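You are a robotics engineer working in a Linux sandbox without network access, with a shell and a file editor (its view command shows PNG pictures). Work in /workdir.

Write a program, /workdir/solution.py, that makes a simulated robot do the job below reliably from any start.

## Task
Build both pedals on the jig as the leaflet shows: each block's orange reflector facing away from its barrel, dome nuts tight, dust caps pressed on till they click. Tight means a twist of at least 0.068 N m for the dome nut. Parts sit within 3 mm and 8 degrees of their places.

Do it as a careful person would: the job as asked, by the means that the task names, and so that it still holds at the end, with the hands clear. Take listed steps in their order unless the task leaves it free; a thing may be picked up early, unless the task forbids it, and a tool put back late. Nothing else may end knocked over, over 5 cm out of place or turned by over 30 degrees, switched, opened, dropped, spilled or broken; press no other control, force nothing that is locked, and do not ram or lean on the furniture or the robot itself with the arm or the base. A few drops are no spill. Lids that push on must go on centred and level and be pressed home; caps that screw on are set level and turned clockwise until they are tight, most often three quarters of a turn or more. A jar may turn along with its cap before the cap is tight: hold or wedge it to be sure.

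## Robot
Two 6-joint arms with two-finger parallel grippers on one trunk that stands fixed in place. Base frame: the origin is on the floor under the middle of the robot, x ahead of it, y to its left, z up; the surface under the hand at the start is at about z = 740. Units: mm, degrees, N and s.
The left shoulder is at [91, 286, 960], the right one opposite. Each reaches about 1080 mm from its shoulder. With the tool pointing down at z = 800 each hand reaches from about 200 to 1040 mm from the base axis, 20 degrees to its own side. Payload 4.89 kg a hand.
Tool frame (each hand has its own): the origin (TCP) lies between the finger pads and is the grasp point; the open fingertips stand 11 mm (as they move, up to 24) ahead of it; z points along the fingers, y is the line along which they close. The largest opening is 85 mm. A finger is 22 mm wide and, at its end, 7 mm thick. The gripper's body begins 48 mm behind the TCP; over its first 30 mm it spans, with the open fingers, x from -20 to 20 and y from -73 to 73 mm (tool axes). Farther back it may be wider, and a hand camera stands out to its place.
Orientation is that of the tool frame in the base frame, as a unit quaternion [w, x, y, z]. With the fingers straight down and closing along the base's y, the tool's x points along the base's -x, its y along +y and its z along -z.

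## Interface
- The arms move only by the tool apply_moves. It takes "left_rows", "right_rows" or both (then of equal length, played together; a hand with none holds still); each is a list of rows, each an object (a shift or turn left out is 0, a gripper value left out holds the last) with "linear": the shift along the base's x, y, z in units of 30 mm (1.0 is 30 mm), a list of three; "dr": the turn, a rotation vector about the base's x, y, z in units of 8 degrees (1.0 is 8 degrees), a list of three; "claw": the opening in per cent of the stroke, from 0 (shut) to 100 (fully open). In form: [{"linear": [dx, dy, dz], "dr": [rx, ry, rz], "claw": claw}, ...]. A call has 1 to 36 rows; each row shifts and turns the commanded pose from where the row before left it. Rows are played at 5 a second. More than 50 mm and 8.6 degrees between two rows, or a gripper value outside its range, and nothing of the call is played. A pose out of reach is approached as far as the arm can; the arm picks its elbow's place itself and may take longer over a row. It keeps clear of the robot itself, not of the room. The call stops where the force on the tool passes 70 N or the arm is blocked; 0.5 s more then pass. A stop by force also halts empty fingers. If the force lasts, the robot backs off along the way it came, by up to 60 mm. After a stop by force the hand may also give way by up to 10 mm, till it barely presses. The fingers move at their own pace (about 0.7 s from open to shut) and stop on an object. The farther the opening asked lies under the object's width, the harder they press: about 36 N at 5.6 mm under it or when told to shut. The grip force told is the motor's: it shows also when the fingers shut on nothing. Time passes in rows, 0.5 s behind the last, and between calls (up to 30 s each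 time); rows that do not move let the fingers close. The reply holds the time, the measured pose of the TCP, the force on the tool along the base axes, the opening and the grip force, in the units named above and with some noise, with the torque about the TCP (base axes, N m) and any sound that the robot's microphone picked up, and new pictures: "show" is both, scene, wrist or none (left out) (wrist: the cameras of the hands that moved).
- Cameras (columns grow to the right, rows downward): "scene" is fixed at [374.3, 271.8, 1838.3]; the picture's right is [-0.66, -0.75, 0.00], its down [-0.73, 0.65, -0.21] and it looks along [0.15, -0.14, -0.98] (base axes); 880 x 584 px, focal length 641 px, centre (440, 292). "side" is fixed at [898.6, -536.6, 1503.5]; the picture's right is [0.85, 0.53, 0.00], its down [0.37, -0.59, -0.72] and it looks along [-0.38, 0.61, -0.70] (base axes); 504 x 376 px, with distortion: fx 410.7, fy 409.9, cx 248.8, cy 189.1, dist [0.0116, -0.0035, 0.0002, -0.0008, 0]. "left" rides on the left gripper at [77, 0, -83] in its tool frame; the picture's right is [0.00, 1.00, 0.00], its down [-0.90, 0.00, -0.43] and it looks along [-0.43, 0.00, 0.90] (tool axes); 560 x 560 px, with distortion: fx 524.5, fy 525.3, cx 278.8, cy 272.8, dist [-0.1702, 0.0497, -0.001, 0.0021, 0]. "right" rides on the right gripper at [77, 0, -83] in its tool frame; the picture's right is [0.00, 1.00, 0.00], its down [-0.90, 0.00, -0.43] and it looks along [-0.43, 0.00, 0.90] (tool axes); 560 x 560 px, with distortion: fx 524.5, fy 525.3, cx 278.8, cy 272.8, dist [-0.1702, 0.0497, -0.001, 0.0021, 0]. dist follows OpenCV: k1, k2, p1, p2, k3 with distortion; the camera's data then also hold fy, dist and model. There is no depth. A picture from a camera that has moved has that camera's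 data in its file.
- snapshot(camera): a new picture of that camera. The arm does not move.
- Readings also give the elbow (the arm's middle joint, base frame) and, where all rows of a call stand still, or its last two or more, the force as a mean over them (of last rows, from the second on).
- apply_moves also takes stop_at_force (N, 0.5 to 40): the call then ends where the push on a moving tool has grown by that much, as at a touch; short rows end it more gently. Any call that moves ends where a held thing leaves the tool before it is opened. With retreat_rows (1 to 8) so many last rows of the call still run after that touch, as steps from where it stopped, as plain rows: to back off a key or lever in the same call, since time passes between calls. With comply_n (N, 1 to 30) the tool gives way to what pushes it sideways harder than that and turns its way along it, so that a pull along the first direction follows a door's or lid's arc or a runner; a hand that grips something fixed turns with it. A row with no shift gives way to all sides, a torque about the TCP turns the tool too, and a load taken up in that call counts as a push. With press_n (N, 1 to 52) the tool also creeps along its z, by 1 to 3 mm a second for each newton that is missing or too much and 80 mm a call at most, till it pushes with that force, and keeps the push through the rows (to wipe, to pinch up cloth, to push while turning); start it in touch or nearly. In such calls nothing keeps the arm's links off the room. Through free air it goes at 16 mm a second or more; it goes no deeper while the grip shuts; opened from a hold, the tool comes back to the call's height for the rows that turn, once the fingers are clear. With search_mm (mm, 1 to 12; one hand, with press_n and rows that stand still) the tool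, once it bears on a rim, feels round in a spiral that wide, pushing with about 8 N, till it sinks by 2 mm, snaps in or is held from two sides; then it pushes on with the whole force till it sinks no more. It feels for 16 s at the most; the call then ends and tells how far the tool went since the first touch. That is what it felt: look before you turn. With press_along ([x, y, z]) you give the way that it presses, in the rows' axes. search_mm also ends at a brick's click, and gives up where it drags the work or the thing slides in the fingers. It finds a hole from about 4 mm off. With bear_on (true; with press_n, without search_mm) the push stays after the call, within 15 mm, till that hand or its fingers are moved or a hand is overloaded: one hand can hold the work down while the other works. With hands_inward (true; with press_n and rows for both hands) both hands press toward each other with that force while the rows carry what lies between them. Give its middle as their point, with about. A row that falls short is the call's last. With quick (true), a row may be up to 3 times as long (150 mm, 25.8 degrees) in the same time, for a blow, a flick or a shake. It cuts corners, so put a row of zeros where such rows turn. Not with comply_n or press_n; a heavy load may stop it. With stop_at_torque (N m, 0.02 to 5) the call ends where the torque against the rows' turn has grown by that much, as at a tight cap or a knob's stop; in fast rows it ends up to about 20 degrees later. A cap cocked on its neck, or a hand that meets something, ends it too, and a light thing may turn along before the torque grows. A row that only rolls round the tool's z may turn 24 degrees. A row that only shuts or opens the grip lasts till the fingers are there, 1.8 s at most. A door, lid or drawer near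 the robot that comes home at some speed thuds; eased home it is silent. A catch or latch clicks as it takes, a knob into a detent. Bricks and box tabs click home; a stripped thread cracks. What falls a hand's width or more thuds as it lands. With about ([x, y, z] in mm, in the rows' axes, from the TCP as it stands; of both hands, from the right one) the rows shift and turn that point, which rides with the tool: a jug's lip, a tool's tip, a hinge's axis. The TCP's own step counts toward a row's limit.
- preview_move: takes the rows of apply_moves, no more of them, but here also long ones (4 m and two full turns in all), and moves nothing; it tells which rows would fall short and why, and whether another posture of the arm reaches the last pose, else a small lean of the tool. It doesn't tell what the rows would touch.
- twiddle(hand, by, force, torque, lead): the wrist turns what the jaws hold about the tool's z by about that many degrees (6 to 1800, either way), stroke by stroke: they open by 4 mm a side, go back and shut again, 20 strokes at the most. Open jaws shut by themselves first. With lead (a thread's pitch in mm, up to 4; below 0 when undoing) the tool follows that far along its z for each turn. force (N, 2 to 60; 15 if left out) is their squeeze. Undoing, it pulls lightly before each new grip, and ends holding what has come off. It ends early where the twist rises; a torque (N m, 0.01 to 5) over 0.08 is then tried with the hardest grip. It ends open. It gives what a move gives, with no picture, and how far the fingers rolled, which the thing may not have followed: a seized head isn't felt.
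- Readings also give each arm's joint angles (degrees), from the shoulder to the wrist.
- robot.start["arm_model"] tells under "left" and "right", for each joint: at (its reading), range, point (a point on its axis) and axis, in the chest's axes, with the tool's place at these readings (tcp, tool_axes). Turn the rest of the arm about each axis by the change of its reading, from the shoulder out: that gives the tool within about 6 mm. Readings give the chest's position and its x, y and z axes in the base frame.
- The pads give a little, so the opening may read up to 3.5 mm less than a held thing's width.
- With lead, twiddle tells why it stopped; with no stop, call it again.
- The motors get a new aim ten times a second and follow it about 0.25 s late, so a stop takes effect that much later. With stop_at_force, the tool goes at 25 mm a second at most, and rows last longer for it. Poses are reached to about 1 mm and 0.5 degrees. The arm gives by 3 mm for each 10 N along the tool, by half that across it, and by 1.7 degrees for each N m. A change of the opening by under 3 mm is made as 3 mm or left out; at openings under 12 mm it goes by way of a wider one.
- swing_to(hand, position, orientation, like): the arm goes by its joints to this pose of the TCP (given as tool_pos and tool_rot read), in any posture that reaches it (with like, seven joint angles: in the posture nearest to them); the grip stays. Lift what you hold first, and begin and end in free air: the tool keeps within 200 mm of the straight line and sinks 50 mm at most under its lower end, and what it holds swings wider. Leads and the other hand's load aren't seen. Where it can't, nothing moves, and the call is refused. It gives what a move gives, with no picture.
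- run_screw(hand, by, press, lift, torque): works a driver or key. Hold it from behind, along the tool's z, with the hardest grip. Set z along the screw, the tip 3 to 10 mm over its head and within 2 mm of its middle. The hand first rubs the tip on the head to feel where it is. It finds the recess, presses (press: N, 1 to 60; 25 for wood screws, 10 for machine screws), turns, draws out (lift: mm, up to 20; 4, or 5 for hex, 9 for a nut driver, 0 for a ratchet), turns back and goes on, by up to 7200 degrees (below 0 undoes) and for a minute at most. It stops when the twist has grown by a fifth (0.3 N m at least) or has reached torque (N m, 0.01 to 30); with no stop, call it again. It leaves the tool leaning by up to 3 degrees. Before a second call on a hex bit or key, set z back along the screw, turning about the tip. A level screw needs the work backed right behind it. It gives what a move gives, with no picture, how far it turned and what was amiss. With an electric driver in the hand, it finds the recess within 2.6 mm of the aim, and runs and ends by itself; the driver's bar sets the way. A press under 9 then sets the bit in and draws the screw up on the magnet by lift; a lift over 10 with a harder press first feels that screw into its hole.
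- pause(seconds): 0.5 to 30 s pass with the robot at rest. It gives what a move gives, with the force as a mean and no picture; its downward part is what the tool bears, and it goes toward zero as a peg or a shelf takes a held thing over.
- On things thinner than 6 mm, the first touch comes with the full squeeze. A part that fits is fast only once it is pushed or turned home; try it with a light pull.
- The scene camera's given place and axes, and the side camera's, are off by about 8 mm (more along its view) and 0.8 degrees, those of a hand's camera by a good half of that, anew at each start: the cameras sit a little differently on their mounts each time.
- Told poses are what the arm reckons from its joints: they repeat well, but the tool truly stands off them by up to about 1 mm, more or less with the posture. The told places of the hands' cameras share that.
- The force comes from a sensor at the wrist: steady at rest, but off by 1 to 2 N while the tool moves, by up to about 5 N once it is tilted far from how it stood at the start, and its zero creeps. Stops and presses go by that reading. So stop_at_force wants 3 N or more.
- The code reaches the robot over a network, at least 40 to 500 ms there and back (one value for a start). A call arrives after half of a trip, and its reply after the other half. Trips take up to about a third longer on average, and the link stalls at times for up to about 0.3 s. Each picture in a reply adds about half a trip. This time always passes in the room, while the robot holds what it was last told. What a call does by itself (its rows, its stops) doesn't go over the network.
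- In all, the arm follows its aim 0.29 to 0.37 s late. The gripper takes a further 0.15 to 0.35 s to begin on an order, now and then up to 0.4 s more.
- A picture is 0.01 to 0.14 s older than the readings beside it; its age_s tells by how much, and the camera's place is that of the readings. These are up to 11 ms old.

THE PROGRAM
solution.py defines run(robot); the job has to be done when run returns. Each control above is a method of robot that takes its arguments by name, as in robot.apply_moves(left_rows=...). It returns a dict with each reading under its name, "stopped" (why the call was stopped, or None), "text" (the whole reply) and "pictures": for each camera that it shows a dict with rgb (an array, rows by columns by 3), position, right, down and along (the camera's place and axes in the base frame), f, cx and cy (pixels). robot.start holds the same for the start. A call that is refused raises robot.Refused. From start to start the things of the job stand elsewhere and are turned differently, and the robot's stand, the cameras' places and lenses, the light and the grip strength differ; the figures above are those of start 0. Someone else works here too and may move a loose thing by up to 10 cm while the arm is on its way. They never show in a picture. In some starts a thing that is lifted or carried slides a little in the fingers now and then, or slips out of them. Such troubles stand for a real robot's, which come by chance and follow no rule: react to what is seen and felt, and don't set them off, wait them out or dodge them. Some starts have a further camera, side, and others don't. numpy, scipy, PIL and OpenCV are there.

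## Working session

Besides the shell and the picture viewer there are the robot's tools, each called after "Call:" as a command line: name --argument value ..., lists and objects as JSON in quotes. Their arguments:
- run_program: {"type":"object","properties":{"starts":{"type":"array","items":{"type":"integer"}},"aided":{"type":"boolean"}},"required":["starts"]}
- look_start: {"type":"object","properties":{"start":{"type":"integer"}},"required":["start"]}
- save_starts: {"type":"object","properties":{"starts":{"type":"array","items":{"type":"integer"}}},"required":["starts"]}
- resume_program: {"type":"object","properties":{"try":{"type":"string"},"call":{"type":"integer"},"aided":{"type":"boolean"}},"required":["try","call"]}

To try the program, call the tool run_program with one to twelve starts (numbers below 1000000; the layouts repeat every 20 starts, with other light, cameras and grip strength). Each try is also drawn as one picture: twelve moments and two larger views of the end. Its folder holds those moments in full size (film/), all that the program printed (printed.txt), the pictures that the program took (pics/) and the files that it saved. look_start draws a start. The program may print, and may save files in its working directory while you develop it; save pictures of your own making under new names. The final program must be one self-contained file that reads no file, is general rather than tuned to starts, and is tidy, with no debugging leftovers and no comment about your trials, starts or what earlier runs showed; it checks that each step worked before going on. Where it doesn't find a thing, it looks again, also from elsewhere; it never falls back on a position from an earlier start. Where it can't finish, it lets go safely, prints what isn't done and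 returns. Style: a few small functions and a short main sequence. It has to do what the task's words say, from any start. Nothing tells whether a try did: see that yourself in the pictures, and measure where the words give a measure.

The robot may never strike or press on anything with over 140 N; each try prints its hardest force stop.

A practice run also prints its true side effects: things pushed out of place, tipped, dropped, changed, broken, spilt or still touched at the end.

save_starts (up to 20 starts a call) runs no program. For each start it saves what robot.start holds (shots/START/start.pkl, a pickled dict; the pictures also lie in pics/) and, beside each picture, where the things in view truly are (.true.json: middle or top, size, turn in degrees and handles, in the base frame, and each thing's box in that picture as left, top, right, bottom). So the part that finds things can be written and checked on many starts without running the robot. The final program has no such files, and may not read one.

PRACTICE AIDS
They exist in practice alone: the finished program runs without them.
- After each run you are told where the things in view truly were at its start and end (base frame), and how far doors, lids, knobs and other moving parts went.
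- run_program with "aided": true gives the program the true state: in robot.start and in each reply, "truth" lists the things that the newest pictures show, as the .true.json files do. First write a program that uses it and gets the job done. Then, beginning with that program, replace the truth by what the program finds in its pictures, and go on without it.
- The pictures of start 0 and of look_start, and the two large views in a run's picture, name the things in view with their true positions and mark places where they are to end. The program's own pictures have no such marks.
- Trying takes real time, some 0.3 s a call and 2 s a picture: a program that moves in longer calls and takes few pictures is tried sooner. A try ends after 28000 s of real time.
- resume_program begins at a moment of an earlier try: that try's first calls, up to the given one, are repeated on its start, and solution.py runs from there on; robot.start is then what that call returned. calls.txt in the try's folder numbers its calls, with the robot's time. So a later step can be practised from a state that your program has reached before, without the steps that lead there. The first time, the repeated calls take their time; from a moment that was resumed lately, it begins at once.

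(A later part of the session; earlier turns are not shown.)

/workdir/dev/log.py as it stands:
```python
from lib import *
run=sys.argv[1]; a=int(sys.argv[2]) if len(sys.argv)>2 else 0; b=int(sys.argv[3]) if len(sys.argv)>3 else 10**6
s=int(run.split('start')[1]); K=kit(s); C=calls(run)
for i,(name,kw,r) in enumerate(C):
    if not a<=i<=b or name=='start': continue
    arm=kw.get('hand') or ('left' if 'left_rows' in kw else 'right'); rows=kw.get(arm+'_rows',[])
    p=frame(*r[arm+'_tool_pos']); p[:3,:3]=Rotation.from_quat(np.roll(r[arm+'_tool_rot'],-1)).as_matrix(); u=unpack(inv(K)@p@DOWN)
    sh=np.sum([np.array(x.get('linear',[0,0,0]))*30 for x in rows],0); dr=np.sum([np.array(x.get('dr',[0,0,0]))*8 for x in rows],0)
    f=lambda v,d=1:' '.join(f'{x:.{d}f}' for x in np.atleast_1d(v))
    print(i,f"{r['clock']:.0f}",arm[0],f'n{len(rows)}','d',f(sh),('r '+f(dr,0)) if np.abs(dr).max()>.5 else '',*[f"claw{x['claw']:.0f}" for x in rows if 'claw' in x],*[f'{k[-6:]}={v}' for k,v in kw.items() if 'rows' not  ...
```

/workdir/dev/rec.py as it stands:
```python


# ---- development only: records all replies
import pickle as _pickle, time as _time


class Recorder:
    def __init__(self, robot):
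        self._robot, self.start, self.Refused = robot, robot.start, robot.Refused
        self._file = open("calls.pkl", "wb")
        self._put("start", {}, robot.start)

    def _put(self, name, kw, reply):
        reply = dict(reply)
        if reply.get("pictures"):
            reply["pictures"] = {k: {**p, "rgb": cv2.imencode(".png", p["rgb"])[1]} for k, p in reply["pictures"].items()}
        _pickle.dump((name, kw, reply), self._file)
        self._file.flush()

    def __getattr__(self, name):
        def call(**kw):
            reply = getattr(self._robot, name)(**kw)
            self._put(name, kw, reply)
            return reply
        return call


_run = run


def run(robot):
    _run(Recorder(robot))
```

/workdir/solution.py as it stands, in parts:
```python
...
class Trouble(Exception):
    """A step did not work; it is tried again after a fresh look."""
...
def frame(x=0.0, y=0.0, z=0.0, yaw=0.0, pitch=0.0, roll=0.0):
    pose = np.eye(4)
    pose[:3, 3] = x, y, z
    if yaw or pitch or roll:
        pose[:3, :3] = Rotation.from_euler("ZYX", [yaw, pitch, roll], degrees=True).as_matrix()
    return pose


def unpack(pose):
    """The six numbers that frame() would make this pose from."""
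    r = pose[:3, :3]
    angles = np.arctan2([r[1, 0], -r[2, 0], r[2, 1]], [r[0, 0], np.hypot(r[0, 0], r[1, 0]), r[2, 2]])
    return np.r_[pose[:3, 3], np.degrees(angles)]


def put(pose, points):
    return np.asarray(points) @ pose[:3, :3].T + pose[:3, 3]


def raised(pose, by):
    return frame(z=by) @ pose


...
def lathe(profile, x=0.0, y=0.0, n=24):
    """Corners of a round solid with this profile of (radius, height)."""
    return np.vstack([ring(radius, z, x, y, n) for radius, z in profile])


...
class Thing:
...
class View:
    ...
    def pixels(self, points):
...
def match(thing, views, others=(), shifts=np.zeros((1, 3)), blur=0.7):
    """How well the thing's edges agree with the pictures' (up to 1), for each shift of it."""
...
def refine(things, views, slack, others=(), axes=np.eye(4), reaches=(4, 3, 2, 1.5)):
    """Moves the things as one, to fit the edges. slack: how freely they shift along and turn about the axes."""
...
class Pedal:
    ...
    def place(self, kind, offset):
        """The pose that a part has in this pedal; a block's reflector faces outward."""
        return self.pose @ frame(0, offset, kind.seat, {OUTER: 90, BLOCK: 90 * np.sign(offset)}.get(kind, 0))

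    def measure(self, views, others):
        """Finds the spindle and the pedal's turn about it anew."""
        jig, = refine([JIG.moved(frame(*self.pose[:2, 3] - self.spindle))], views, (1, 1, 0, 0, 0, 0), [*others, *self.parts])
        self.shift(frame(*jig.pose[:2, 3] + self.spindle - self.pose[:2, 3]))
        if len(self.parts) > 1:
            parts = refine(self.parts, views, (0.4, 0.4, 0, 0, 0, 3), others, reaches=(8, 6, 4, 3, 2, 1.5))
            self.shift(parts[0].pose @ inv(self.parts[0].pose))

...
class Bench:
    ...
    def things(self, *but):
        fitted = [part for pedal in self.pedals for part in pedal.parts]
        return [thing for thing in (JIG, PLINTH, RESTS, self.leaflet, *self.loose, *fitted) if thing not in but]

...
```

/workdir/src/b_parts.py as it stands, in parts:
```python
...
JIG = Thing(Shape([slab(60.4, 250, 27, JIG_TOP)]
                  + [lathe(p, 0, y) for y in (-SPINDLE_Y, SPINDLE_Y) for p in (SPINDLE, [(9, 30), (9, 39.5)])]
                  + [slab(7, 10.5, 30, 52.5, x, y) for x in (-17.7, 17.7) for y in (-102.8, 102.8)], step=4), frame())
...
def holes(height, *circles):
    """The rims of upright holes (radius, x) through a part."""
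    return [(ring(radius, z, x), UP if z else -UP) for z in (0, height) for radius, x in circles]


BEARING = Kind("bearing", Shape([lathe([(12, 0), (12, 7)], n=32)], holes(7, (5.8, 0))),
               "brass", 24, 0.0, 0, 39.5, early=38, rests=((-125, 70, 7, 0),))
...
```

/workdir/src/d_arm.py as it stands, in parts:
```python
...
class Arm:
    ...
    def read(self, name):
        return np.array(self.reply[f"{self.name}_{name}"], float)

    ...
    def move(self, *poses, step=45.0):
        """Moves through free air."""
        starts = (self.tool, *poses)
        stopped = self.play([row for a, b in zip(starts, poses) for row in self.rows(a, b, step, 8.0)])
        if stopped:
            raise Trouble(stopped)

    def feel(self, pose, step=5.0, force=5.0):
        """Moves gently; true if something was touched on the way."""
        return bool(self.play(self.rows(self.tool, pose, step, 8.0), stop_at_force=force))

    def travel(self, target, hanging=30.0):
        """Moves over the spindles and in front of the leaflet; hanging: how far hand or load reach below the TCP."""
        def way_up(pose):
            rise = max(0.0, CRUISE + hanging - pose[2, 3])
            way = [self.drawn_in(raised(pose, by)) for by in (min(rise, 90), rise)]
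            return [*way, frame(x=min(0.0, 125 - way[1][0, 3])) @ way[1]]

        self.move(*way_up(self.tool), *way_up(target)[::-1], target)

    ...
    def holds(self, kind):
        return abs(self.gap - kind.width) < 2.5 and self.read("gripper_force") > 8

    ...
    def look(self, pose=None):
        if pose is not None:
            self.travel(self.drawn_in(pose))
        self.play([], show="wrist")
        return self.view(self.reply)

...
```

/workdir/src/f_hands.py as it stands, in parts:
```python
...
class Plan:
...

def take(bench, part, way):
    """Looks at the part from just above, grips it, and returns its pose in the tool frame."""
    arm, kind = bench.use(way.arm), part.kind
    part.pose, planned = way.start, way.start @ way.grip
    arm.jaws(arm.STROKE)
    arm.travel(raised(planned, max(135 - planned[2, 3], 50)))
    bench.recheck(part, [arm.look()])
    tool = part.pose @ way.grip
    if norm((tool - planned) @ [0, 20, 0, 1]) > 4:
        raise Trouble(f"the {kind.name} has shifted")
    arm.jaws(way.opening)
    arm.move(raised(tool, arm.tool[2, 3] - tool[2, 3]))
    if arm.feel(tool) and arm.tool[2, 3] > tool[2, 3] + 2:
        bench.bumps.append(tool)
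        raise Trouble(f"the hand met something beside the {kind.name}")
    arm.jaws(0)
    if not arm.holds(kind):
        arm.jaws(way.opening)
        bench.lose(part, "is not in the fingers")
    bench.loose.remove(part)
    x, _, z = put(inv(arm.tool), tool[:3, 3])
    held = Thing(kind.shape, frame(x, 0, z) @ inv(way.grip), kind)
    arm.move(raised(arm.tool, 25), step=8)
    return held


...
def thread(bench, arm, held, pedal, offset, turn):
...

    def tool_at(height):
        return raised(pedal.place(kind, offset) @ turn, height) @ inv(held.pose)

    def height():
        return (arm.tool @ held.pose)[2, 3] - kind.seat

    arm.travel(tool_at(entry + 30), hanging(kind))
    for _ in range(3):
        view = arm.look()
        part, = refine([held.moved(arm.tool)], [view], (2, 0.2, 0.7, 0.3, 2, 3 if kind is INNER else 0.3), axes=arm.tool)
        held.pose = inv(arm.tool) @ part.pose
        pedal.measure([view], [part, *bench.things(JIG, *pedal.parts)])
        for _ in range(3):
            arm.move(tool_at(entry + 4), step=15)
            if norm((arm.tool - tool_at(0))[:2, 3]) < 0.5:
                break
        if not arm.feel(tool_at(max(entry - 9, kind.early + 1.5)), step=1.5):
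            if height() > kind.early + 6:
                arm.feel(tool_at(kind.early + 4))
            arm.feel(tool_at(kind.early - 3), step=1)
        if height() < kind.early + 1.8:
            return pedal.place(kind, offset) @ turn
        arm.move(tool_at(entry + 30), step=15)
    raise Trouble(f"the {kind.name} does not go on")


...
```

```bash
cd /workdir/dev && python3 log.py 009_start4 63 98 | cut -c1-190; python3 log.py 009_start12 63 90 | cut -c1-190
```

```text
63 148 l n8 d 125.6 4.4 139.4  | @ -0.8 73.0 194.9 -15.1 -0.2 0.1 F -0.1 -0.4 -0.2 Tz -0.01 g 23.7 31.2  
64 149 l n1 d 0.0 0.0 0.0  show=wrist | @ -0.9 73.0 195.0 -15.1 -0.2 0.1 F -0.2 -0.5 -0.1 Tz 0.0 g 23.7 31.0  
65 151 l n2 d -2.2 1.1 -25.2 r -1 -2 -0 | @ -2.5 74.0 170.2 -15.1 -1.8 0.0 F 0.0 0.0 0.2 Tz 0.01 g 23.7 30.8  
66 152 l n1 d -0.6 0.1 -0.4  | @ -3.9 74.5 169.9 -15.1 -1.8 0.0 F 0.3 0.0 0.1 Tz 0.01 g 23.7 30.3  
67 153 l n1 d 0.8 -0.4 -0.1  | @ -3.1 73.9 168.7 -15.2 -2.3 -0.2 F 0.4 -0.1 0.2 Tz -0.01 g 23.7 30.7  
68 155 l n8 d 0.0 0.2 -11.9  _force=5.0 | @ -2.4 74.1 157.1 -15.1 -1.8 0.0 F 1.0 -0.3 0.3 Tz -0.01 g 23.7 30.9  
69 157 l n11 d -0.7 0.0 -50.8  _force=5.0 | @ -2.3 74.2 149.9 -15.1 -1.8 0.0 F 1.5 0.1 -0.4 Tz 0.0 g 23.7 30.5 stopped in row 4 (left hand): the force on the tool changed by as much as was a
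70 165 l n36 d -0.5 -0.1 -35.7  _force=5.0 | @ -2.5 74.2 114.2 -15.1 -1.8 0.0 F 0.4 0.0 0.2 Tz 0.0 g 23.7 30.3  
71 169 l n15 d -0.2 -0.0 -14.9  _force=5.0 | @ -2.4 74.5 99.5 -15.1 -1.8 0.0 F 0.2 -0.3 0.4 Tz 0.01 g 23.7 30.9  
72 170 l n1 d 0.0 0.0 0.0  claw38 | @ -2.4 74.5 99.5 -15.1 -1.8 0.0 F 0.1 -0.4 0.3 Tz 0.01 g 32.4 0.0  
73 173 l n7 d 0.0 0.0 121.5  | @ -3.0 74.5 221.0 -15.1 -1.8 0.0 F 0.7 -0.1 -0.3 Tz -0.01 g 32.4 0.1  
74 175 l n1 d 0.0 0.0 0.0  claw100 | @ -3.0 74.5 221.1 -15.1 -1.8 0.0 F 0.1 0.0 -0.5 Tz -0.02 g 84.9 0.1  
75 176 l n1 d -22.4 5.5 -5.4 r 0 2 -0 | @ -25.8 79.3 215.7 -15.1 0.1 0.2 F 0.6 -0.1 0.4 Tz -0.01 g 84.9 0.2  
76 177 l n1 d 0.0 0.0 0.0  show=wrist | @ -25.7 79.3 215.5 -15.1 0.1 0.2 F 0.7 -0.1 0.5 Tz 0.0 g 84.9 0.2  
77 181 l n11 d -275.7 396.3 85.2 r -0 -0 15 | @ -301.1 475.1 299.9 -0.1 -0.3 -0.5 F 0.4 0.5 -0.5 Tz -0.01 g 84.9 0.1  
78 184 r n14 d 175.3 494.0 -164.8 r -0 0 30 | @ -125.7 -69.7 134.2 29.8 0.1 -0.2 F -0.1 0.2 1.0 Tz 0.02 g 85.1 0.2  
79 185 r n1 d 0.0 0.0 0.0  show=wrist | @ -125.8 -69.7 134.4 29.8 0.1 -0.2 F 0.0 0.3 0.8 Tz 0.02 g 85.1 0.1  
80 188 r n1 d 0.0 0.0 0.0  claw45 | @ -125.7 -69.7 134.4 29.8 0.1 -0.2 F 0.0 0.5 0.6 Tz 0.02 g 38.0 0.1  
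81 189 r n1 d 0.1 -0.5 0.0  | @ -125.7 -69.7 134.4 29.8 0.1 -0.2 F 0.1 0.9 0.7 Tz 0.02 g 38.0 0.0  
82 194 r n21 d 0.1 -0.5 -104.3  _force=5.0 | @ -125.7 -69.8 29.7 29.3 -0.3 0.2 F 0.0 0.3 0.7 Tz 0.01 g 38.0 0.0  
83 195 r n1 d 0.0 0.0 0.0  claw0 | @ -125.7 -69.8 29.7 29.2 -0.3 0.2 F -0.5 0.6 0.6 Tz 0.01 g 23.7 31.1  
84 197 r n4 d 0.0 0.0 25.0  | @ -126.0 -69.9 54.3 29.3 -0.3 0.1 F -0.3 0.0 -0.6 Tz 0.0 g 23.7 30.8  
85 200 r n8 d 125.4 -5.3 139.8 r -0 0 1 | @ -0.6 -75.5 194.2 29.8 0.1 0.3 F -0.5 0.3 0.3 Tz 0.01 g 23.7 31.1  
86 201 r n1 d 0.0 0.0 0.0  show=wrist | @ -0.3 -75.6 194.1 29.8 0.1 0.3 F -0.3 0.1 0.3 Tz 0.0 g 23.7 30.7  
87 202 r n2 d -1.3 -0.0 -25.1 r -1 1 0 | @ -1.8 -75.6 168.7 29.8 0.7 -0.0 F -0.2 0.3 0.4 Tz 0.02 g 23.7 31.3  
88 205 r n9 d 0.2 -0.0 -12.7  _force=5.0 | @ -1.1 -75.1 156.9 29.8 0.4 -0.2 F 1.1 0.5 0.2 Tz -0.01 g 23.7 30.6 stopped in row 9 (right hand): the force on the tool changed by as much as was 
89 206 r n3 d -0.5 -0.5 38.1  | @ -2.3 -75.9 195.5 30.3 1.2 0.3 F -0.2 0.7 -0.3 Tz -0.01 g 23.7 30.9  
90 208 r n1 d 0.0 0.0 0.0  show=wrist | @ -2.4 -75.9 195.2 30.3 1.4 0.2 F -0.2 0.2 -0.5 Tz -0.01 g 23.7 30.9  
91 209 r n2 d 1.0 0.5 -26.0 r -1 1 -0 | @ -1.4 -75.3 169.2 29.7 2.5 0.1 F -0.4 0.1 0.8 Tz 0.02 g 23.7 31.4  
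92 212 r n9 d 0.0 -0.1 -13.0  _force=5.0 | @ -0.1 -74.9 159.9 29.7 2.5 0.1 F 1.5 1.7 -1.0 Tz 0.02 g 23.7 30.5 stopped in row 9 (right hand): the force on the tool changed by as much as was a
93 213 r n3 d -1.3 -0.5 35.3  | @ -2.8 -76.0 196.5 30.2 3.1 0.3 F 0.4 0.4 -0.1 Tz 0.0 g 23.7 30.8  
94 214 r n1 d 0.0 0.0 0.0  show=wrist | @ -2.4 -76.3 196.0 30.2 3.1 0.3 F 0.2 0.5 -0.8 Tz 0.0 g 23.7 30.9  
95 216 r n2 d 0.9 0.9 -26.5 r 0 -1 -0 | @ -1.2 -75.8 169.5 29.8 1.9 -0.1 F 0.1 0.5 0.6 Tz 0.03 g 23.7 31.1  
96 219 r n9 d -0.3 0.4 -13.0  _force=5.0 | @ -0.3 -75.2 160.2 29.8 2.5 0.1 F 2.5 2.7 -1.4 Tz 0.0 g 23.7 30.4 stopped in row 9 (right hand): the force on the tool changed by as much as was as
97 220 r n3 d -1.2 -0.2 35.3  | @ -2.6 -76.7 195.7 29.8 2.6 -0.0 F -0.7 0.2 -0.8 Tz 0.01 g 23.7 30.4  
98 224 r n14 d -298.8 -487.7 104.1 r 1 -3 -30 | @ -301.5 -562.7 299.5 0.0 -0.2 -0.1 F 0.3 0.0 0.3 Tz 0.0 g 23.7 30.8  
63 164 l n8 d 125.6 5.7 139.2  | @ -0.3 75.4 194.1 0.3 -0.1 -0.5 F -0.3 0.9 -0.2 Tz 0.02 g 24.0 38.0  
64 166 l n1 d 0.0 0.0 0.0  show=wrist | @ -0.3 75.5 193.8 0.3 -0.1 -0.5 F -0.1 0.9 -0.3 Tz 0.02 g 24.0 38.1  
65 167 l n2 d -1.3 -1.1 -24.8  | @ -1.6 73.7 169.1 -0.2 0.2 0.1 F -0.3 0.6 0.6 Tz 0.03 g 24.0 37.9  
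66 169 l n1 d 0.0 0.7 -0.1  | @ -2.1 74.5 169.1 -0.2 -0.2 0.3 F -0.4 0.6 0.7 Tz 0.02 g 24.0 37.5  
67 170 l n1 d 0.5 -0.1 -0.1  | @ -1.0 75.1 169.1 0.3 -0.5 -0.0 F -0.3 0.6 0.1 Tz 0.02 g 24.0 37.6  
68 173 l n9 d -0.6 -0.7 -13.1  _force=5.0 | @ -1.2 74.3 155.7 0.3 -0.2 -0.2 F 2.2 2.0 1.5 Tz 0.03 g 24.0 37.8  
69 174 l n11 d -0.4 0.1 -50.2  _force=5.0 | @ -1.4 74.4 149.2 0.2 -0.2 -0.2 F -0.2 0.8 -0.3 Tz 0.01 g 24.0 37.7 stopped in row 4 (left hand): the force on the tool changed by as much as was 
70 179 l n36 d -0.1 -0.0 -35.8  _force=5.0 | @ -1.5 74.3 136.6 0.2 -0.3 -0.1 F -0.1 0.5 -0.4 Tz 0.03 g 24.0 37.9 stopped in row 16 (left hand): the force on the tool changed by as much as wa
71 180 l n4 d -0.1 0.1 58.4  | @ -2.0 73.6 194.7 -0.3 0.3 -0.0 F -0.6 0.5 0.4 Tz 0.01 g 24.0 38.0  
72 182 l n1 d 0.0 0.0 0.0  show=wrist | @ -2.0 73.7 194.5 -0.3 0.3 -0.0 F -0.7 0.4 0.3 Tz 0.01 g 24.0 38.2  
73 183 l n2 d -1.2 0.8 -24.6 r 0 -1 0 | @ -3.5 74.7 170.8 0.2 -0.5 -0.1 F -0.5 0.4 -0.5 Tz 0.03 g 24.0 38.3  
74 186 l n10 d 0.3 -0.2 -13.9  _force=5.0 | @ -2.1 74.4 160.6 -0.1 -0.3 0.2 F 1.4 0.8 -0.6 Tz 0.02 g 24.0 38.1 stopped in row 10 (left hand): the force on the tool changed by as much as was 
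75 188 l n3 d -1.1 0.1 35.3  | @ -4.4 74.3 196.2 -0.1 -0.0 -0.1 F -0.8 0.6 0.3 Tz 0.0 g 24.0 37.2  
76 190 l n1 d 0.0 0.0 0.0  show=wrist | @ -4.4 74.3 196.3 -0.1 -0.0 -0.1 F -0.8 0.5 0.2 Tz 0.0 g 24.0 37.8  
77 191 l n2 d 0.8 -0.1 -26.0  | @ -3.4 74.9 170.2 0.3 -0.3 0.2 F -1.2 -0.2 0.2 Tz 0.03 g 24.0 37.4  
78 192 l n1 d -0.2 -0.7 0.1  | @ -3.9 73.4 170.2 -0.2 0.1 -0.1 F -0.5 0.7 0.6 Tz 0.03 g 24.0 37.7  
79 194 l n1 d 0.3 0.8 0.1  | @ -3.5 75.0 170.2 -0.1 0.1 -0.1 F 0.1 -0.1 0.1 Tz 0.02 g 24.0 38.2  
80 197 l n9 d -0.1 -0.8 -12.9  _force=5.0 | @ -2.2 74.3 160.1 0.3 -0.2 0.3 F 3.3 1.5 -0.8 Tz 0.01 g 24.0 38.3 stopped in row 9 (left hand): the force on the tool changed by as much as was as
81 198 l n3 d -1.4 -0.1 36.2  | @ -4.9 73.6 197.2 -0.3 0.3 -0.0 F -0.5 0.1 -0.3 Tz -0.02 g 24.0 38.4  
82 202 l n12 d -446.5 252.0 102.6  | @ -451.4 325.6 298.3 0.2 -0.3 -0.2 F -0.3 1.2 0.0 Tz 0.01 g 24.0 38.1  
```

```bash
cd /workdir && python3 - <<'E'
p='src/d_arm.py'; s=open(p).read()
s=s.replace('''    def travel(self''','''    def sink(self, height, step):
        """Feels its way straight down, yielding to the sides; true if it got to this height."""
        for _ in range(8):
            before = self.tool[2, 3]
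            if before <= height or not self.feel(raised(self.tool, height - before), step):
                return True
            if before - self.tool[2, 3] < 0.7:
                break
        return False

    def travel(self''')
open(p,'w').write(s)
p='src/b_parts.py'; s=open(p).read()
s=s.replace('lathe([(12, 0), (12, 7)], n=32)], holes(7, (5.8, 0))','lathe([(11.8, 0), (11.8, 7)], n=32)], holes(7, (5.9, 0))')
open(p,'w').write(s)
p='src/f_hands.py'; s=open(p).read()
s=s.replace('''def take(bench''','''class Load:
    """A part in the fingers. Its pose in the tool frame is corrected by how far it is seen to slide."""

    def __init__(self, arm, kind, pose):
        self.arm, self.kind, self.pose = arm, kind, pose
        self.seen = self.fitted(arm.look(), pose)

    def fitted(self, view, pose):
        tool = self.arm.tool
        part, = refine([Thing(self.kind.shape, tool @ pose)], [view], (2, 0.3, 2, 0.3, 4, 0.5), axes=tool)
        return inv(tool) @ part.pose

    def check(self):
        """Takes a picture and follows the part if it has slid."""
        if not self.arm.holds(self.kind):
            raise Trouble(f"the {self.kind.name} has slipped out of the fingers")
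        view, tool, shape = self.arm.look(), self.arm.tool, self.kind.shape
        seen = self.fitted(view, self.seen)
        before, now = (view.pixels(put(tool @ pose, shape.corners)) for pose in (self.seen, seen))
        print("    slide", np.round([norm(now - before, axis=1).mean(), match(Thing(shape, tool @ seen), [view])[0]], 2), unpack(seen @ inv(self.seen)).round(1))
        if norm(now - before, axis=1).mean() > 2:
            self.pose, self.seen = seen @ inv(self.seen) @ self.pose, seen
        return view


def take(bench''')
s=s.replace('''    held = Thing(kind.shape, frame(x, 0, z) @ inv(way.grip), kind)
''','''    held = Load(arm, kind, frame(x, 0, z) @ inv(way.grip))
''')
a=s.index('    for _ in range(3):\n        view = arm.look()'); b=s.index('    raise Trouble(f"the {kind.name} does not go on")')
s=s[:a]+'''    for _ in range(3):
        view = held.check()
        pedal.measure([view], [Thing(kind.shape, arm.tool @ held.pose), *bench.things(JIG, *pedal.parts)])
        arm.move(tool_at(entry + 4), step=15)
        if norm((arm.tool - tool_at(0))[:2, 3]) > 0.8:
            arm.move(tool_at(entry + 4))
        seat = tool_at(kind.early)[2, 3]
        if arm.sink(max(tool_at(entry - 9)[2, 3], seat + 1.5), 1.5) and arm.sink(seat + 5, 5):
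            arm.feel(raised(arm.tool, seat - 3 - arm.tool[2, 3]), 1) and height() > kind.early + 1 and arm.sink(seat - 3, 1)
        print("    on", kind.name, round(height() - kind.early, 1), (arm.tool - tool_at(0))[:2, 3].round(1))
        if height() < kind.early + 1.8:
            return pedal.place(kind, offset) @ turn
        arm.move(raised(arm.tool, entry + 30 - height()), step=15)
'''+s[b:]
open(p,'w').write(s)
E
cat src/*.py dev/rec.py > solution.py
```

```text
(no output)
```

Call:
run_program --starts '[0,1,4,12]' --aided true

```text
start 0: the program ran to its end; ended at 1185 s after 570 calls; force stops 0; side effects: none; picture: runs/010_start0/film.png
truly, at the start (base frame, mm): ball bearing middle [556.0, 214.0, 764.0], turned -90.0 degrees; inner plate with tie rods middle [761.0, 374.0, 806.0], turned -90.0 degrees; pedal barrel middle [780.0, 241.0, 790.0], turned -111.0 degrees; outer plate middle [601.0, 369.0, 764.0], turned -90.0 degrees; rubber block middle [681.0, 344.0, 790.0], turned 180.0 degrees; rubber block middle [804.0, 512.0, 790.0], turned -106.0 degrees; ball bearing middle [556.0, 74.0, 764.0], turned -90.0 degrees; inner plate with tie rods middle [761.0, -86.0, 806.0], turned -90.0 degrees; pedal barrel middle [636.0, -280.0, 776.0], turned -47.0 degrees; outer plate middle [601.0, -81.0, 764.0], turned -90.0 degrees; rubber block middle [755.0, 50.0, 790.0], turned -59.0 degrees; rubber block middle [601.0, -182.0, 790.0], turned 48.0 degrees; dome nut middle [531.0, 344.0, 768.0], turned -90.0 degrees; dome nut middle [531.0, 404.0, 768.0], turned -90.0 degrees; dust cap middle [612.0, 514.0, 763.0], turned -109.0 degrees; dome nut middle [531.0, -56.0, 768.0], turned -90.0 degrees
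truly, at the end (base frame, mm): ball bearing middle [681.0, 219.0, 797.0], turned -88.0 degrees; inner plate with tie rods middle [681.0, 219.0, 845.0], turned -92.0 degrees; pedal barrel middle [681.0, 219.0, 841.0], turned -144.0 degrees; outer plate middle [681.0, 220.0, 879.0], turned 88.0 degrees; rubber block middle [682.0, 251.0, 841.0], turned 89.0 degrees; rubber block middle [682.0, 38.0, 841.0], turned -90.0 degrees; ball bearing middle [681.0, 69.0, 797.0], turned -99.0 degrees; inner plate with tie rods middle [681.0, 69.0, 845.0], turned -90.0 degrees; pedal barrel middle [682.0, 69.0, 841.0], turned -16.0 degrees; outer plate middle [603.0, -81.0, 764.0], turned -90.0 degrees; rubber block middle [680.0, 188.0, 841.0], turned -92.0 degrees; rubber block middle [681.0, 99.0, 841.0], turned 91.0 degrees; dome nut middle [531.0, 344.0, 768.0], turned -90.0 degrees; dome nut middle [531.0, 404.0, 768.0], turned -90.0 degrees; dust cap middle [612.0, 514.0, 763.0], turned -109.0 degrees; dome nut middle [531.0, -56.0, 768.0], turned -90.0 degrees
    slide [0.24 0.9 ] [ 0.   0.  -0.1 -0.   0.3  0. ]
    on bearing -3.4 [ 0.1 -0.6]
  seated bearing left 162.8 0.82 [ 0.  75.1  0. ]
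    slide [0.2  0.89] [ 0.   0.  -0.3 -0.   0.6  0. ]
    on bearing -3.2 [0.4 0.1]
  seated bearing right 203.5 0.86 [ -0.2 -75.2   0. ]
    slide [0.56 0.77] [ 0.1 -0.1  0.1 -0.1 -0.   0.1]
    on inner plate -0.1 [-0.3 -0.3]
  seated inner plate left 243.7 0.81 [ 0.  75.6  0.3]
    slide [0.25 0.79] [ 0.1 -0.  -0.  -0.  -0.1  0. ]
    on inner plate 0.1 [ 0.3 -0.4]
  seated inner plate right 283.1 0.8 [ -0.4 -75.5  -0. ]
    slide [0.62 0.76] [ 0.1  0.3 -0.1  0.  -0.1  0.2]
    on barrel -0.0 [-0.  0.]
  seated barrel left 324.0 0.7 [ 0.  75.7  0.6]
    slide [0.51 0.75] [ 0.6  0.2 -0.9  0.  -0.2  0.1]
    on barrel -0.2 [0.4 0.4]
  seated barrel right 363.9 0.75 [  0.  -75.6  -0.2]
    slide [0.6  0.64] [-0.6 -0.   0.5 -0.1  0.3 -0.1]
    on block -0.2 [0.4 0.2]
  seated block left 407.0 0.65 [ 0.8 75.7 -1.9]
    slide [1.44 0.74] [-0.8  0.4  0.7  0.1  0.4  0.2]
    on block -0.1 [ 0.3 -0.3]
  seated block left 457.0 0.67 [ 0.6 75.7 -1.9]
    slide [1.19 0.7 ] [-0.3 -0.5  0.2  0.   0.2 -0.3]
    on block -0.5 [0.5 0.7]
  seated block right 508.6 0.63 [  0.  -75.8  -1. ]
    slide [0.91 0.67] [-0.8  0.   0.6 -0.1  0.5  0.1]
    on block 0.1 [ 0. -0.]
  seated block left 558.1 0.6 [  0.5 -75.6   0.5]
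    slide [1.01 0.77] [ 0.4  0.1 -0.3 -0.2 -0.1 -0. ]
    on outer plate -0.7 [-0.4  0.1]
  seated outer plate left 596.2 0.86 [ 0.4 75.2 -2.2]
TROUBLE the outer plate is not in the fingers
TROUBLE no outer plate is in sight
TROUBLE no outer plate is in sight
TROUBLE no outer plate is in sight
TROUBLE no outer plate is in sight
TROUBLE no outer plate is in sight
TROUBLE no outer plate is in sight
TROUBLE no outer plate is in sight
Not done: gave up

start 1: the program ran to its end; ended at 1558 s after 842 calls; force stops 0; side effects: none; picture: runs/010_start1/film.png
truly, at the start (base frame, mm): ball bearing middle [656.0, 114.0, 764.0], turned -90.0 degrees; inner plate with tie rods middle [861.0, 274.0, 806.0], turned -90.0 degrees; pedal barrel middle [698.0, 369.0, 790.0], turned 84.0 degrees; outer plate middle [701.0, 269.0, 764.0], turned -90.0 degrees; rubber block middle [855.0, 51.0, 790.0], turned -59.0 degrees; rubber block middle [888.0, 500.0, 753.0], turned 39.0 degrees; ball bearing middle [656.0, -26.0, 764.0], turned -90.0 degrees; inner plate with tie rods middle [861.0, -186.0, 806.0], turned -90.0 degrees; pedal barrel middle [795.0, -258.0, 790.0], turned 178.0 degrees; outer plate middle [701.0, -181.0, 764.0], turned -90.0 degrees; rubber block middle [781.0, -156.0, 790.0], turned 180.0 degrees; rubber block middle [772.0, -310.0, 790.0], turned -65.0 degrees; dome nut middle [631.0, 244.0, 768.0], turned -90.0 degrees; dome nut middle [631.0, 304.0, 768.0], turned -90.0 degrees; dust cap middle [763.0, 278.0, 763.0], turned 101.0 degrees; dome nut middle [631.0, -156.0, 768.0], turned -90.0 degrees
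truly, at the end (base frame, mm): ball bearing middle [780.0, 120.0, 797.0], turned -96.0 degrees; inner plate with tie rods middle [780.0, 120.0, 845.0], turned -89.0 degrees; pedal barrel middle [780.0, 120.0, 841.0], turned 26.0 degrees; outer plate middle [780.0, 120.0, 879.0], turned -89.0 degrees; rubber block middle [779.0, 150.0, 841.0], turned 4.0 degrees; rubber block middle [781.0, -60.0, 841.0], turned -88.0 degrees; ball bearing middle [780.0, -29.0, 797.0], turned -86.0 degrees; inner plate with tie rods middle [780.0, -29.0, 845.0], turned -89.0 degrees; pedal barrel middle [780.0, -30.0, 841.0], turned -151.0 degrees; outer plate middle [780.0, -30.0, 879.0], turned -89.0 degrees; rubber block middle [780.0, 89.0, 841.0], turned -88.0 degrees; rubber block middle [780.0, 1.0, 841.0], turned 91.0 degrees; dome nut middle [779.0, 151.0, 887.0], turned 178.0 degrees; dome nut middle [780.0, 89.0, 887.0], turned 172.0 degrees; dust cap middle [780.0, 120.0, 890.0], turned 35.0 degrees; dome nut middle [780.0, 2.0, 887.0], turned -62.0 degrees
.4  0. ]
    on bearing -2.5 [-0.2  0.6]
  seated bearing left 166.8 0.85 [-0.1 75.2  0. ]
    slide [0.58 0.87] [-0.5 -0.   0.1  0.   1.4 -0. ]
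    on bearing -3.3 [ 0.3 -0.1]
  seated bearing right 207.3 0.8 [  0.1 -74.9   0. ]
    slide [0.9  0.75] [-0.2  0.  -0.4 -0.   0.3  0.1]
    on inner plate -0.3 [ 0.1 -0.7]
  seated inner plate left 249.7 0.82 [-0.1 74.7  0. ]
    slide [0.73 0.76] [-0.2 -0.2 -0.3  0.1  0.3 -0.1]
    on inner plate -0.0 [0.  0.3]
  seated inner plate right 289.1 0.79 [ -0.2 -74.9  -0.1]
    slide [0.47 0.78] [ 0.2 -0.1 -0.2 -0.   0.1 -0.2]
    on barrel -0.4 [ 0.4 -0. ]
  seated barrel left 330.0 0.64 [ 0.2 74.7  0.2]
    slide [0.42 0.75] [ 0.6 -0.  -0.9 -0.  -0.  -0. ]
    on barrel 0.3 [ 0.2 -0.9]
  seated barrel right 369.8 0.7 [ -0.  -74.8  -0.3]
    slide [2.   0.62] [-0.6  0.1  0.7 -0.3 -0.7 -0. ]
    on block -1.4 [0.3 0.2]
  seated block left 420.2 0.73 [-0.  74.6 -0.2]
    slide [0.62 0.67] [-0.2  0.   0.1  0.2  0.1 -0.1]
    on block 0.6 [-0.1 -0.2]
  seated block right 464.7 0.58 [ 1.  75.  -1.1]
    slide [0.45 0.52] [ 0.3  0.1 -0.3 -0.1 -0.2  0.1]
    on block -0.6 [0.6 0.3]
  seated block right 515.7 0.53 [  0.7 -75.2  -1.4]
TROUBLE the block had to be put down on the way
    slide [2.13 0.56] [ 0.7  0.7 -0.5  0.1 -0.4  0.4]
    on block -0.3 [-0.3  0.1]
  seated block right 603.9 0.48 [  0.1 -74.6  -1.3]
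    slide [0.48 0.8 ] [-0.2  0.  -0.2  0.   0.4 -0. ]
    on outer plate -0.4 [-0.2  0.2]
  seated outer plate left 643.8 0.88 [ 0.4 74.8 -1.5]
    slide [0.74 0.74] [-0.2  0.1  0.2 -0.3 -0.   0. ]
    on outer plate -0.5 [ 0.1 -0.1]
  seated outer plate right 683.4 0.88 [ -0.1 -74.3  -1.2]
    slide [1.46 0.56] [-0.6  0.  -0.  -0.   0.9  0. ]
    on dome nut 0.5 [-0.4  1.1]
  seated dome nut left 859.0 0.43 [-0.5 75.4 -6.3]
    slide [0.96 0.51] [-0.5  0.2  0.1 -0.   0.6  0. ]
    on dome nut 0.6 [ 0.2 -0.3]
  seated dome nut left 1037.3 0.34 [-0.9 75.6 -6.5]
    slide [0.5  0.49] [-0.3  0.1 -0.1  0.   1.4 -0. ]
    on dome nut 0.6 [-0.5  0.2]
  seated dome nut right 1212.2 0.23 [  0.3 -74.2  -6. ]
    slide [0.65 0.48] [-0.2  0.2  0.3 -0.  -0.3  0. ]
    on dome nut 0.9 [ 0.5 -1. ]
  seated dome nut right 1413.0 0.38 [  0.2 -73.6  -6.4]
    slide [0.9  0.78] [-1.4  0.   0.9 -0.   1.7  0. ]
    on dust cap -0.9 [0.3 0.1]
  seated dust cap left 1467.0 0.79 [-0.8 76.7 -6.3]
    slide [0.82 0.86] [-1.3  0.1  0.7  0.   1.6  0. ]
    on dust cap -0.8 [-0.3 -0.4]
  seated dust cap right 1522.0 0.7 [ -0.1 -73.5  -5.9]

start 4: the program ran to its end; ended at 1633 s after 860 calls; force stops 0; side effects: none; picture: runs/010_start4/film.png
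truly, at the start (base frame, mm): ball bearing middle [506.0, 114.0, 764.0], turned -90.0 degrees; inner plate with tie rods middle [711.0, 274.0, 806.0], turned -90.0 degrees; pedal barrel middle [720.0, 451.0, 790.0], turned 17.0 degrees; outer plate middle [551.0, 269.0, 764.0], turned -90.0 degrees; rubber block middle [599.0, 229.0, 790.0], turned -95.0 degrees; rubber block middle [642.0, 297.0, 790.0], turned -37.0 degrees; ball bearing middle [506.0, -26.0, 764.0], turned -90.0 degrees; inner plate with tie rods middle [711.0, -186.0, 806.0], turned -90.0 degrees; pedal barrel middle [711.0, -323.0, 790.0], turned 165.0 degrees; outer plate middle [551.0, -181.0, 764.0], turned -90.0 degrees; rubber block middle [631.0, -156.0, 790.0], turned -180.0 degrees; rubber block middle [564.0, -358.0, 790.0], turned 152.0 degrees; dome nut middle [481.0, 244.0, 768.0], turned -90.0 degrees; dome nut middle [481.0, 304.0, 768.0], turned -90.0 degrees; dust cap middle [594.0, 429.0, 763.0], turned 135.0 degrees; dome nut middle [481.0, -156.0, 768.0], turned -90.0 degrees
truly, at the end (base frame, mm): ball bearing middle [631.0, 120.0, 797.0], turned -100.0 degrees; inner plate with tie rods middle [630.0, 119.0, 845.0], turned -90.0 degrees; pedal barrel middle [631.0, 120.0, 841.0], turned -42.0 degrees; outer plate middle [631.0, 120.0, 879.0], turned -90.0 degrees; rubber block middle [630.0, 150.0, 841.0], turned 91.0 degrees; rubber block middle [631.0, 88.0, 841.0], turned -91.0 degrees; ball bearing middle [630.0, -30.0, 797.0], turned -92.0 degrees; inner plate with tie rods middle [631.0, -30.0, 845.0], turned -88.0 degrees; pedal barrel middle [631.0, -30.0, 841.0], turned -131.0 degrees; outer plate middle [631.0, -30.0, 879.0], turned -90.0 degrees;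 rubber block middle [630.0, 1.0, 841.0], turned 93.0 degrees; rubber block middle [632.0, -61.0, 841.0], turned -86.0 degrees; dome nut middle [630.0, 150.0, 887.0], turned -180.0 degrees; dome nut middle [630.0, 88.0, 887.0], turned 177.0 degrees; dust cap middle [631.0, 120.0, 890.0], turned 40.0 degrees; dome nut middle [630.0, 1.0, 887.0], turned -33.0 degrees
0.3]
  seated inner plate left 254.1 0.79 [ 0.3 74.7 -0.3]
    slide [0.28 0.73] [-0.  -0.1 -0.1 -0.   0.1 -0.1]
    on inner plate -0.1 [0.3 0.3]
  seated inner plate right 295.6 0.77 [ -0.  -75.1   0. ]
    slide [0.5  0.74] [-0.1 -0.1  0.2 -0.   0.1 -0.1]
    on barrel 0.1 [-0.2  0.9]
  seated barrel left 337.2 0.67 [-0.1 74.7  0. ]
    slide [0.62 0.71] [-0.2  0.1  0.4 -0.   0.2  0.1]
    on barrel 0.4 [ 0.5 -0.1]
  seated barrel right 379.0 0.73 [  0.1 -75.1  -0.1]
    slide [1.02 0.72] [-1.2 -0.1  0.9  0.1  0.5 -0.2]
    on block -0.1 [ 0.2 -0.4]
  seated block left 432.6 0.61 [ 0.6 74.9 -0.6]
    slide [0.75 0.63] [-0.9 -0.1  0.6  0.1  0.4  0. ]
    on block -0.5 [ 0.2 -0.5]
  seated block left 483.1 0.64 [ 0.3 74.8  0.3]
    slide [0.51 0.56] [ 0.5 -0.1 -0.3  0.  -0.3 -0. ]
    on block 0.2 [0.3 0.5]
  seated block right 530.3 0.6 [ -0.1 -75.6  -0.9]
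    slide [1.38 0.69] [ 1.5 -0.3 -1.4 -0.1 -0.8 -0. ]
    on block 0.2 [0.1 0.3]
  seated block right 573.7 0.56 [  0.5 -75.5  -0.5]
    slide [0.25 0.8 ] [ 0.1 -0.   0.  -0.  -0.2 -0. ]
    on outer plate 0.1 [-0.2  0.6]
  seated outer plate left 614.9 0.89 [ 0.3 75.1  0.3]
    slide [1.07 0.77] [-0.4  0.1  0.2 -0.3  0.   0. ]
    on outer plate -0.0 [ 0.4 -0.6]
  seated outer plate right 655.2 0.88 [  0.4 -74.4   0.4]
    slide [1.32 0.57] [-0.1  0.2 -0.7  0.   1.5 -0. ]
    on dome nut 1.0 [0.1 0.7]
  seated dome nut left 830.5 0.32 [-0.6 75.4 -5. ]
    slide [0.73 0.56] [-0.1 -0.1 -0.4 -0.1  1.2  0. ]
    on dome nut 0.4 [ 0.1 -0.8]
  seated dome nut left 1019.6 0.24 [-0.4 75.4 -5.4]
TROUBLE the dome nut has shifted
TROUBLE the dome nut has shifted
TROUBLE the dome nut has shifted
TROUBLE the dome nut has shifted
TROUBLE the dome nut has shifted
TROUBLE the dome nut has shifted
    slide [0.3  0.59] [-0.4  0.   0.2  0.1  0.9 -0. ]
    on dome nut 0.3 [0.5 0.3]
  seated dome nut right 1244.2 0.21 [  0.  -74.6  -6.4]
    slide [0.63 0.55] [-0.7 -0.   0.3 -0.   1.2  0. ]
    on dome nut 0.7 [ 0.3 -0.9]
  seated dome nut right 1466.6 0.16 [ -0.1 -73.9  -6.6]
    slide [0.77 0.76] [-1.3 -0.   1.1  0.   1.5  0. ]
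    on dust cap -0.8 [0.5 0.1]
  seated dust cap left 1520.7 0.78 [-0.6 76.2 -5. ]
    slide [1.   0.78] [-1.5 -0.   0.8  0.   1.9 -0. ]
    on dust cap 8.7 [-0.4 -0.4]
    slide [0.94 0.78] [-1.4 -0.   0.7  0.   1.8 -0. ]
    on dust cap 8.0 [-0.8 -0.2]
    slide [0.91 0.8 ] [-1.4 -0.   0.8  0.   1.8 -0. ]
    on dust cap -0.7 [-0.8 -0.6]
  seated dust cap right 1597.2 0.63 [  0.4 -73.4  -6.4]

start 12: the program ran to its end; ended at 1104 s after 466 calls; force stops 0; side effects: none; picture: runs/010_start12/film.png
truly, at the start (base frame, mm): ball bearing middle [656.0, 264.0, 764.0], turned -90.0 degrees; inner plate with tie rods middle [861.0, 424.0, 806.0], turned -90.0 degrees; pedal barrel middle [888.0, 542.0, 790.0], turned 59.0 degrees; outer plate middle [701.0, 419.0, 764.0], turned -90.0 degrees; rubber block middle [843.0, 201.0, 790.0], turned 140.0 degrees; rubber block middle [767.0, 588.0, 790.0], turned 107.0 degrees; ball bearing middle [656.0, 124.0, 764.0], turned -90.0 degrees; inner plate with tie rods middle [861.0, -36.0, 806.0], turned -90.0 degrees; pedal barrel middle [832.0, -112.0, 790.0], turned -47.0 degrees; outer plate middle [701.0, -31.0, 764.0], turned -90.0 degrees; rubber block middle [859.0, 78.0, 790.0], turned -161.0 degrees; rubber block middle [769.0, -157.0, 790.0], turned 8.0 degrees; dome nut middle [631.0, 394.0, 768.0], turned -90.0 degrees; dome nut middle [631.0, 454.0, 768.0], turned -90.0 degrees; dust cap middle [901.0, 430.0, 763.0], turned 80.0 degrees; dome nut middle [631.0, -6.0, 768.0], turned -90.0 degrees
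truly, at the end (base frame, mm): ball bearing middle [772.0, 271.0, 801.0], turned -90.0 degrees; inner plate with tie rods middle [774.0, 270.0, 849.0], turned -89.0 degrees; pedal barrel middle [774.0, 271.0, 845.0], turned -3.0 degrees; outer plate middle [775.0, 271.0, 883.0], turned 91.0 degrees; rubber block middle [773.0, 301.0, 845.0], turned 92.0 degrees; rubber block middle [777.0, 90.0, 845.0], turned -88.0 degrees; ball bearing middle [775.0, 121.0, 801.0], turned -96.0 degrees; inner plate with tie rods middle [776.0, 121.0, 849.0], turned -89.0 degrees; pedal barrel middle [776.0, 121.0, 845.0], turned 46.0 degrees; outer plate middle [777.0, 121.0, 883.0], turned -90.0 degrees; rubber block middle [774.0, 239.0, 845.0], turned -91.0 degrees; rubber block middle [776.0, 152.0, 845.0], turned -4.0 degrees; dome nut middle [774.0, 301.0, 891.0], turned -66.0 degrees; dome nut middle [569.0, 169.0, 745.0], turned -78.0 degrees; dust cap middle [888.0, 434.0, 763.0], turned 81.0 degrees; dome nut middle [656.0, 10.0, 767.0], turned 1.0 degrees
    slide [0.91 0.88] [-0.5  0.1  0.4 -0.   1.2  0.1]
    on bearing -2.5 [-0.1 -0.1]
  seated bearing left 187.1 0.84 [-0.3 75.   0. ]
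    slide [1.33 0.85] [-0.4  0.   0.5 -0.   1.   0.1]
    on bearing -2.6 [ 0.  -0.4]
  seated bearing left 230.2 0.82 [ -0.3 -74.8   0. ]
    slide [0.36 0.78] [-0.  -0.   0.1  0.  -0.   0.1]
    on inner plate -0.1 [ 0.2 -0.1]
  seated inner plate left 271.9 0.81 [ 0.2 75.   0.6]
    slide [0.98 0.65] [ 0.  -0.1  0.   0.1 -0.   0.2]
    on inner plate -0.3 [0.2 0.1]
  seated inner plate right 318.5 0.79 [  0.  -75.3  -0.2]
    slide [0.54 0.78] [-0.2  0.1  0.3  0.   0.2  0.1]
    on barrel 0.6 [-0.2  0. ]
  seated barrel left 366.1 0.65 [-0.  75.3  0.3]
    slide [0.31 0.78] [ 0.1  0.1 -0.1 -0.1  0.1  0.1]
    on barrel 0.3 [-0.2 -0.7]
  seated barrel right 414.5 0.67 [  0.3 -75.3  -0.1]
    slide [1.93 0.5 ] [-0.3 -0.5  0.1  0.   0.5 -0.7]
    on block -0.5 [ 0.6 -0.2]
  seated block left 465.3 0.62 [ 0.8 75.1 -0.9]
    slide [0.84 0.6 ] [-0.3 -0.1  0.3  0.5 -0.1 -0.1]
    on block -0.2 [ 0.4 -0.5]
  seated block left 511.4 0.53 [ 0.6 74.1  0. ]
    slide [1.18 0.54] [ 0.2 -0.1  0.1 -0.1 -0.3  0.2]
    on block -0.3 [0.  0.2]
  seated block right 570.2 0.57 [ -0.1 -75.3  -0.2]
    slide [0.91 0.59] [-1.  -0.2  0.7 -0.1  0.5 -0.2]
    on block -0.5 [ 0.4 -0.2]
  seated block left 656.2 0.7 [  0.4 -74.7   0.1]
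    slide [0.41 0.76] [ 0.1  0.1 -0.2 -0.   0.  -0. ]
    on outer plate -0.3 [-0.1  0.4]
  seated outer plate left 703.1 0.87 [ 0.9 74.7 -2.1]
    slide [0.48 0.63] [-0.1  0.   0.1  0.2  0.   0. ]
    on outer plate -0.2 [0.4 0.5]
  seated outer plate right 748.3 0.85 [  0.6 -75.    1.2]
    slide [0.52 0.48] [-0.5  0.1  0.5 -0.   0.4 -0. ]
    on dome nut 1.0 [-0.1  0.4]
  seated dome nut left 966.0 0.29 [-1.5 74.8 -6.1]
TROUBLE stopped in row 8 (left hand): the held thing left the tool; the commanded pose is now the measured one
TROUBLE the dome nut has shifted
TROUBLE stopped in row 4 (left hand): the held thing left the tool; the commanded pose is now the measured one
TROUBLE the dome nut is not where it was
TROUBLE the dome nut cannot be got at
TROUBLE the dome nut cannot be got at
TROUBLE the dome nut cannot be got at
TROUBLE the dome nut cannot be got at
Not done: gave up
```

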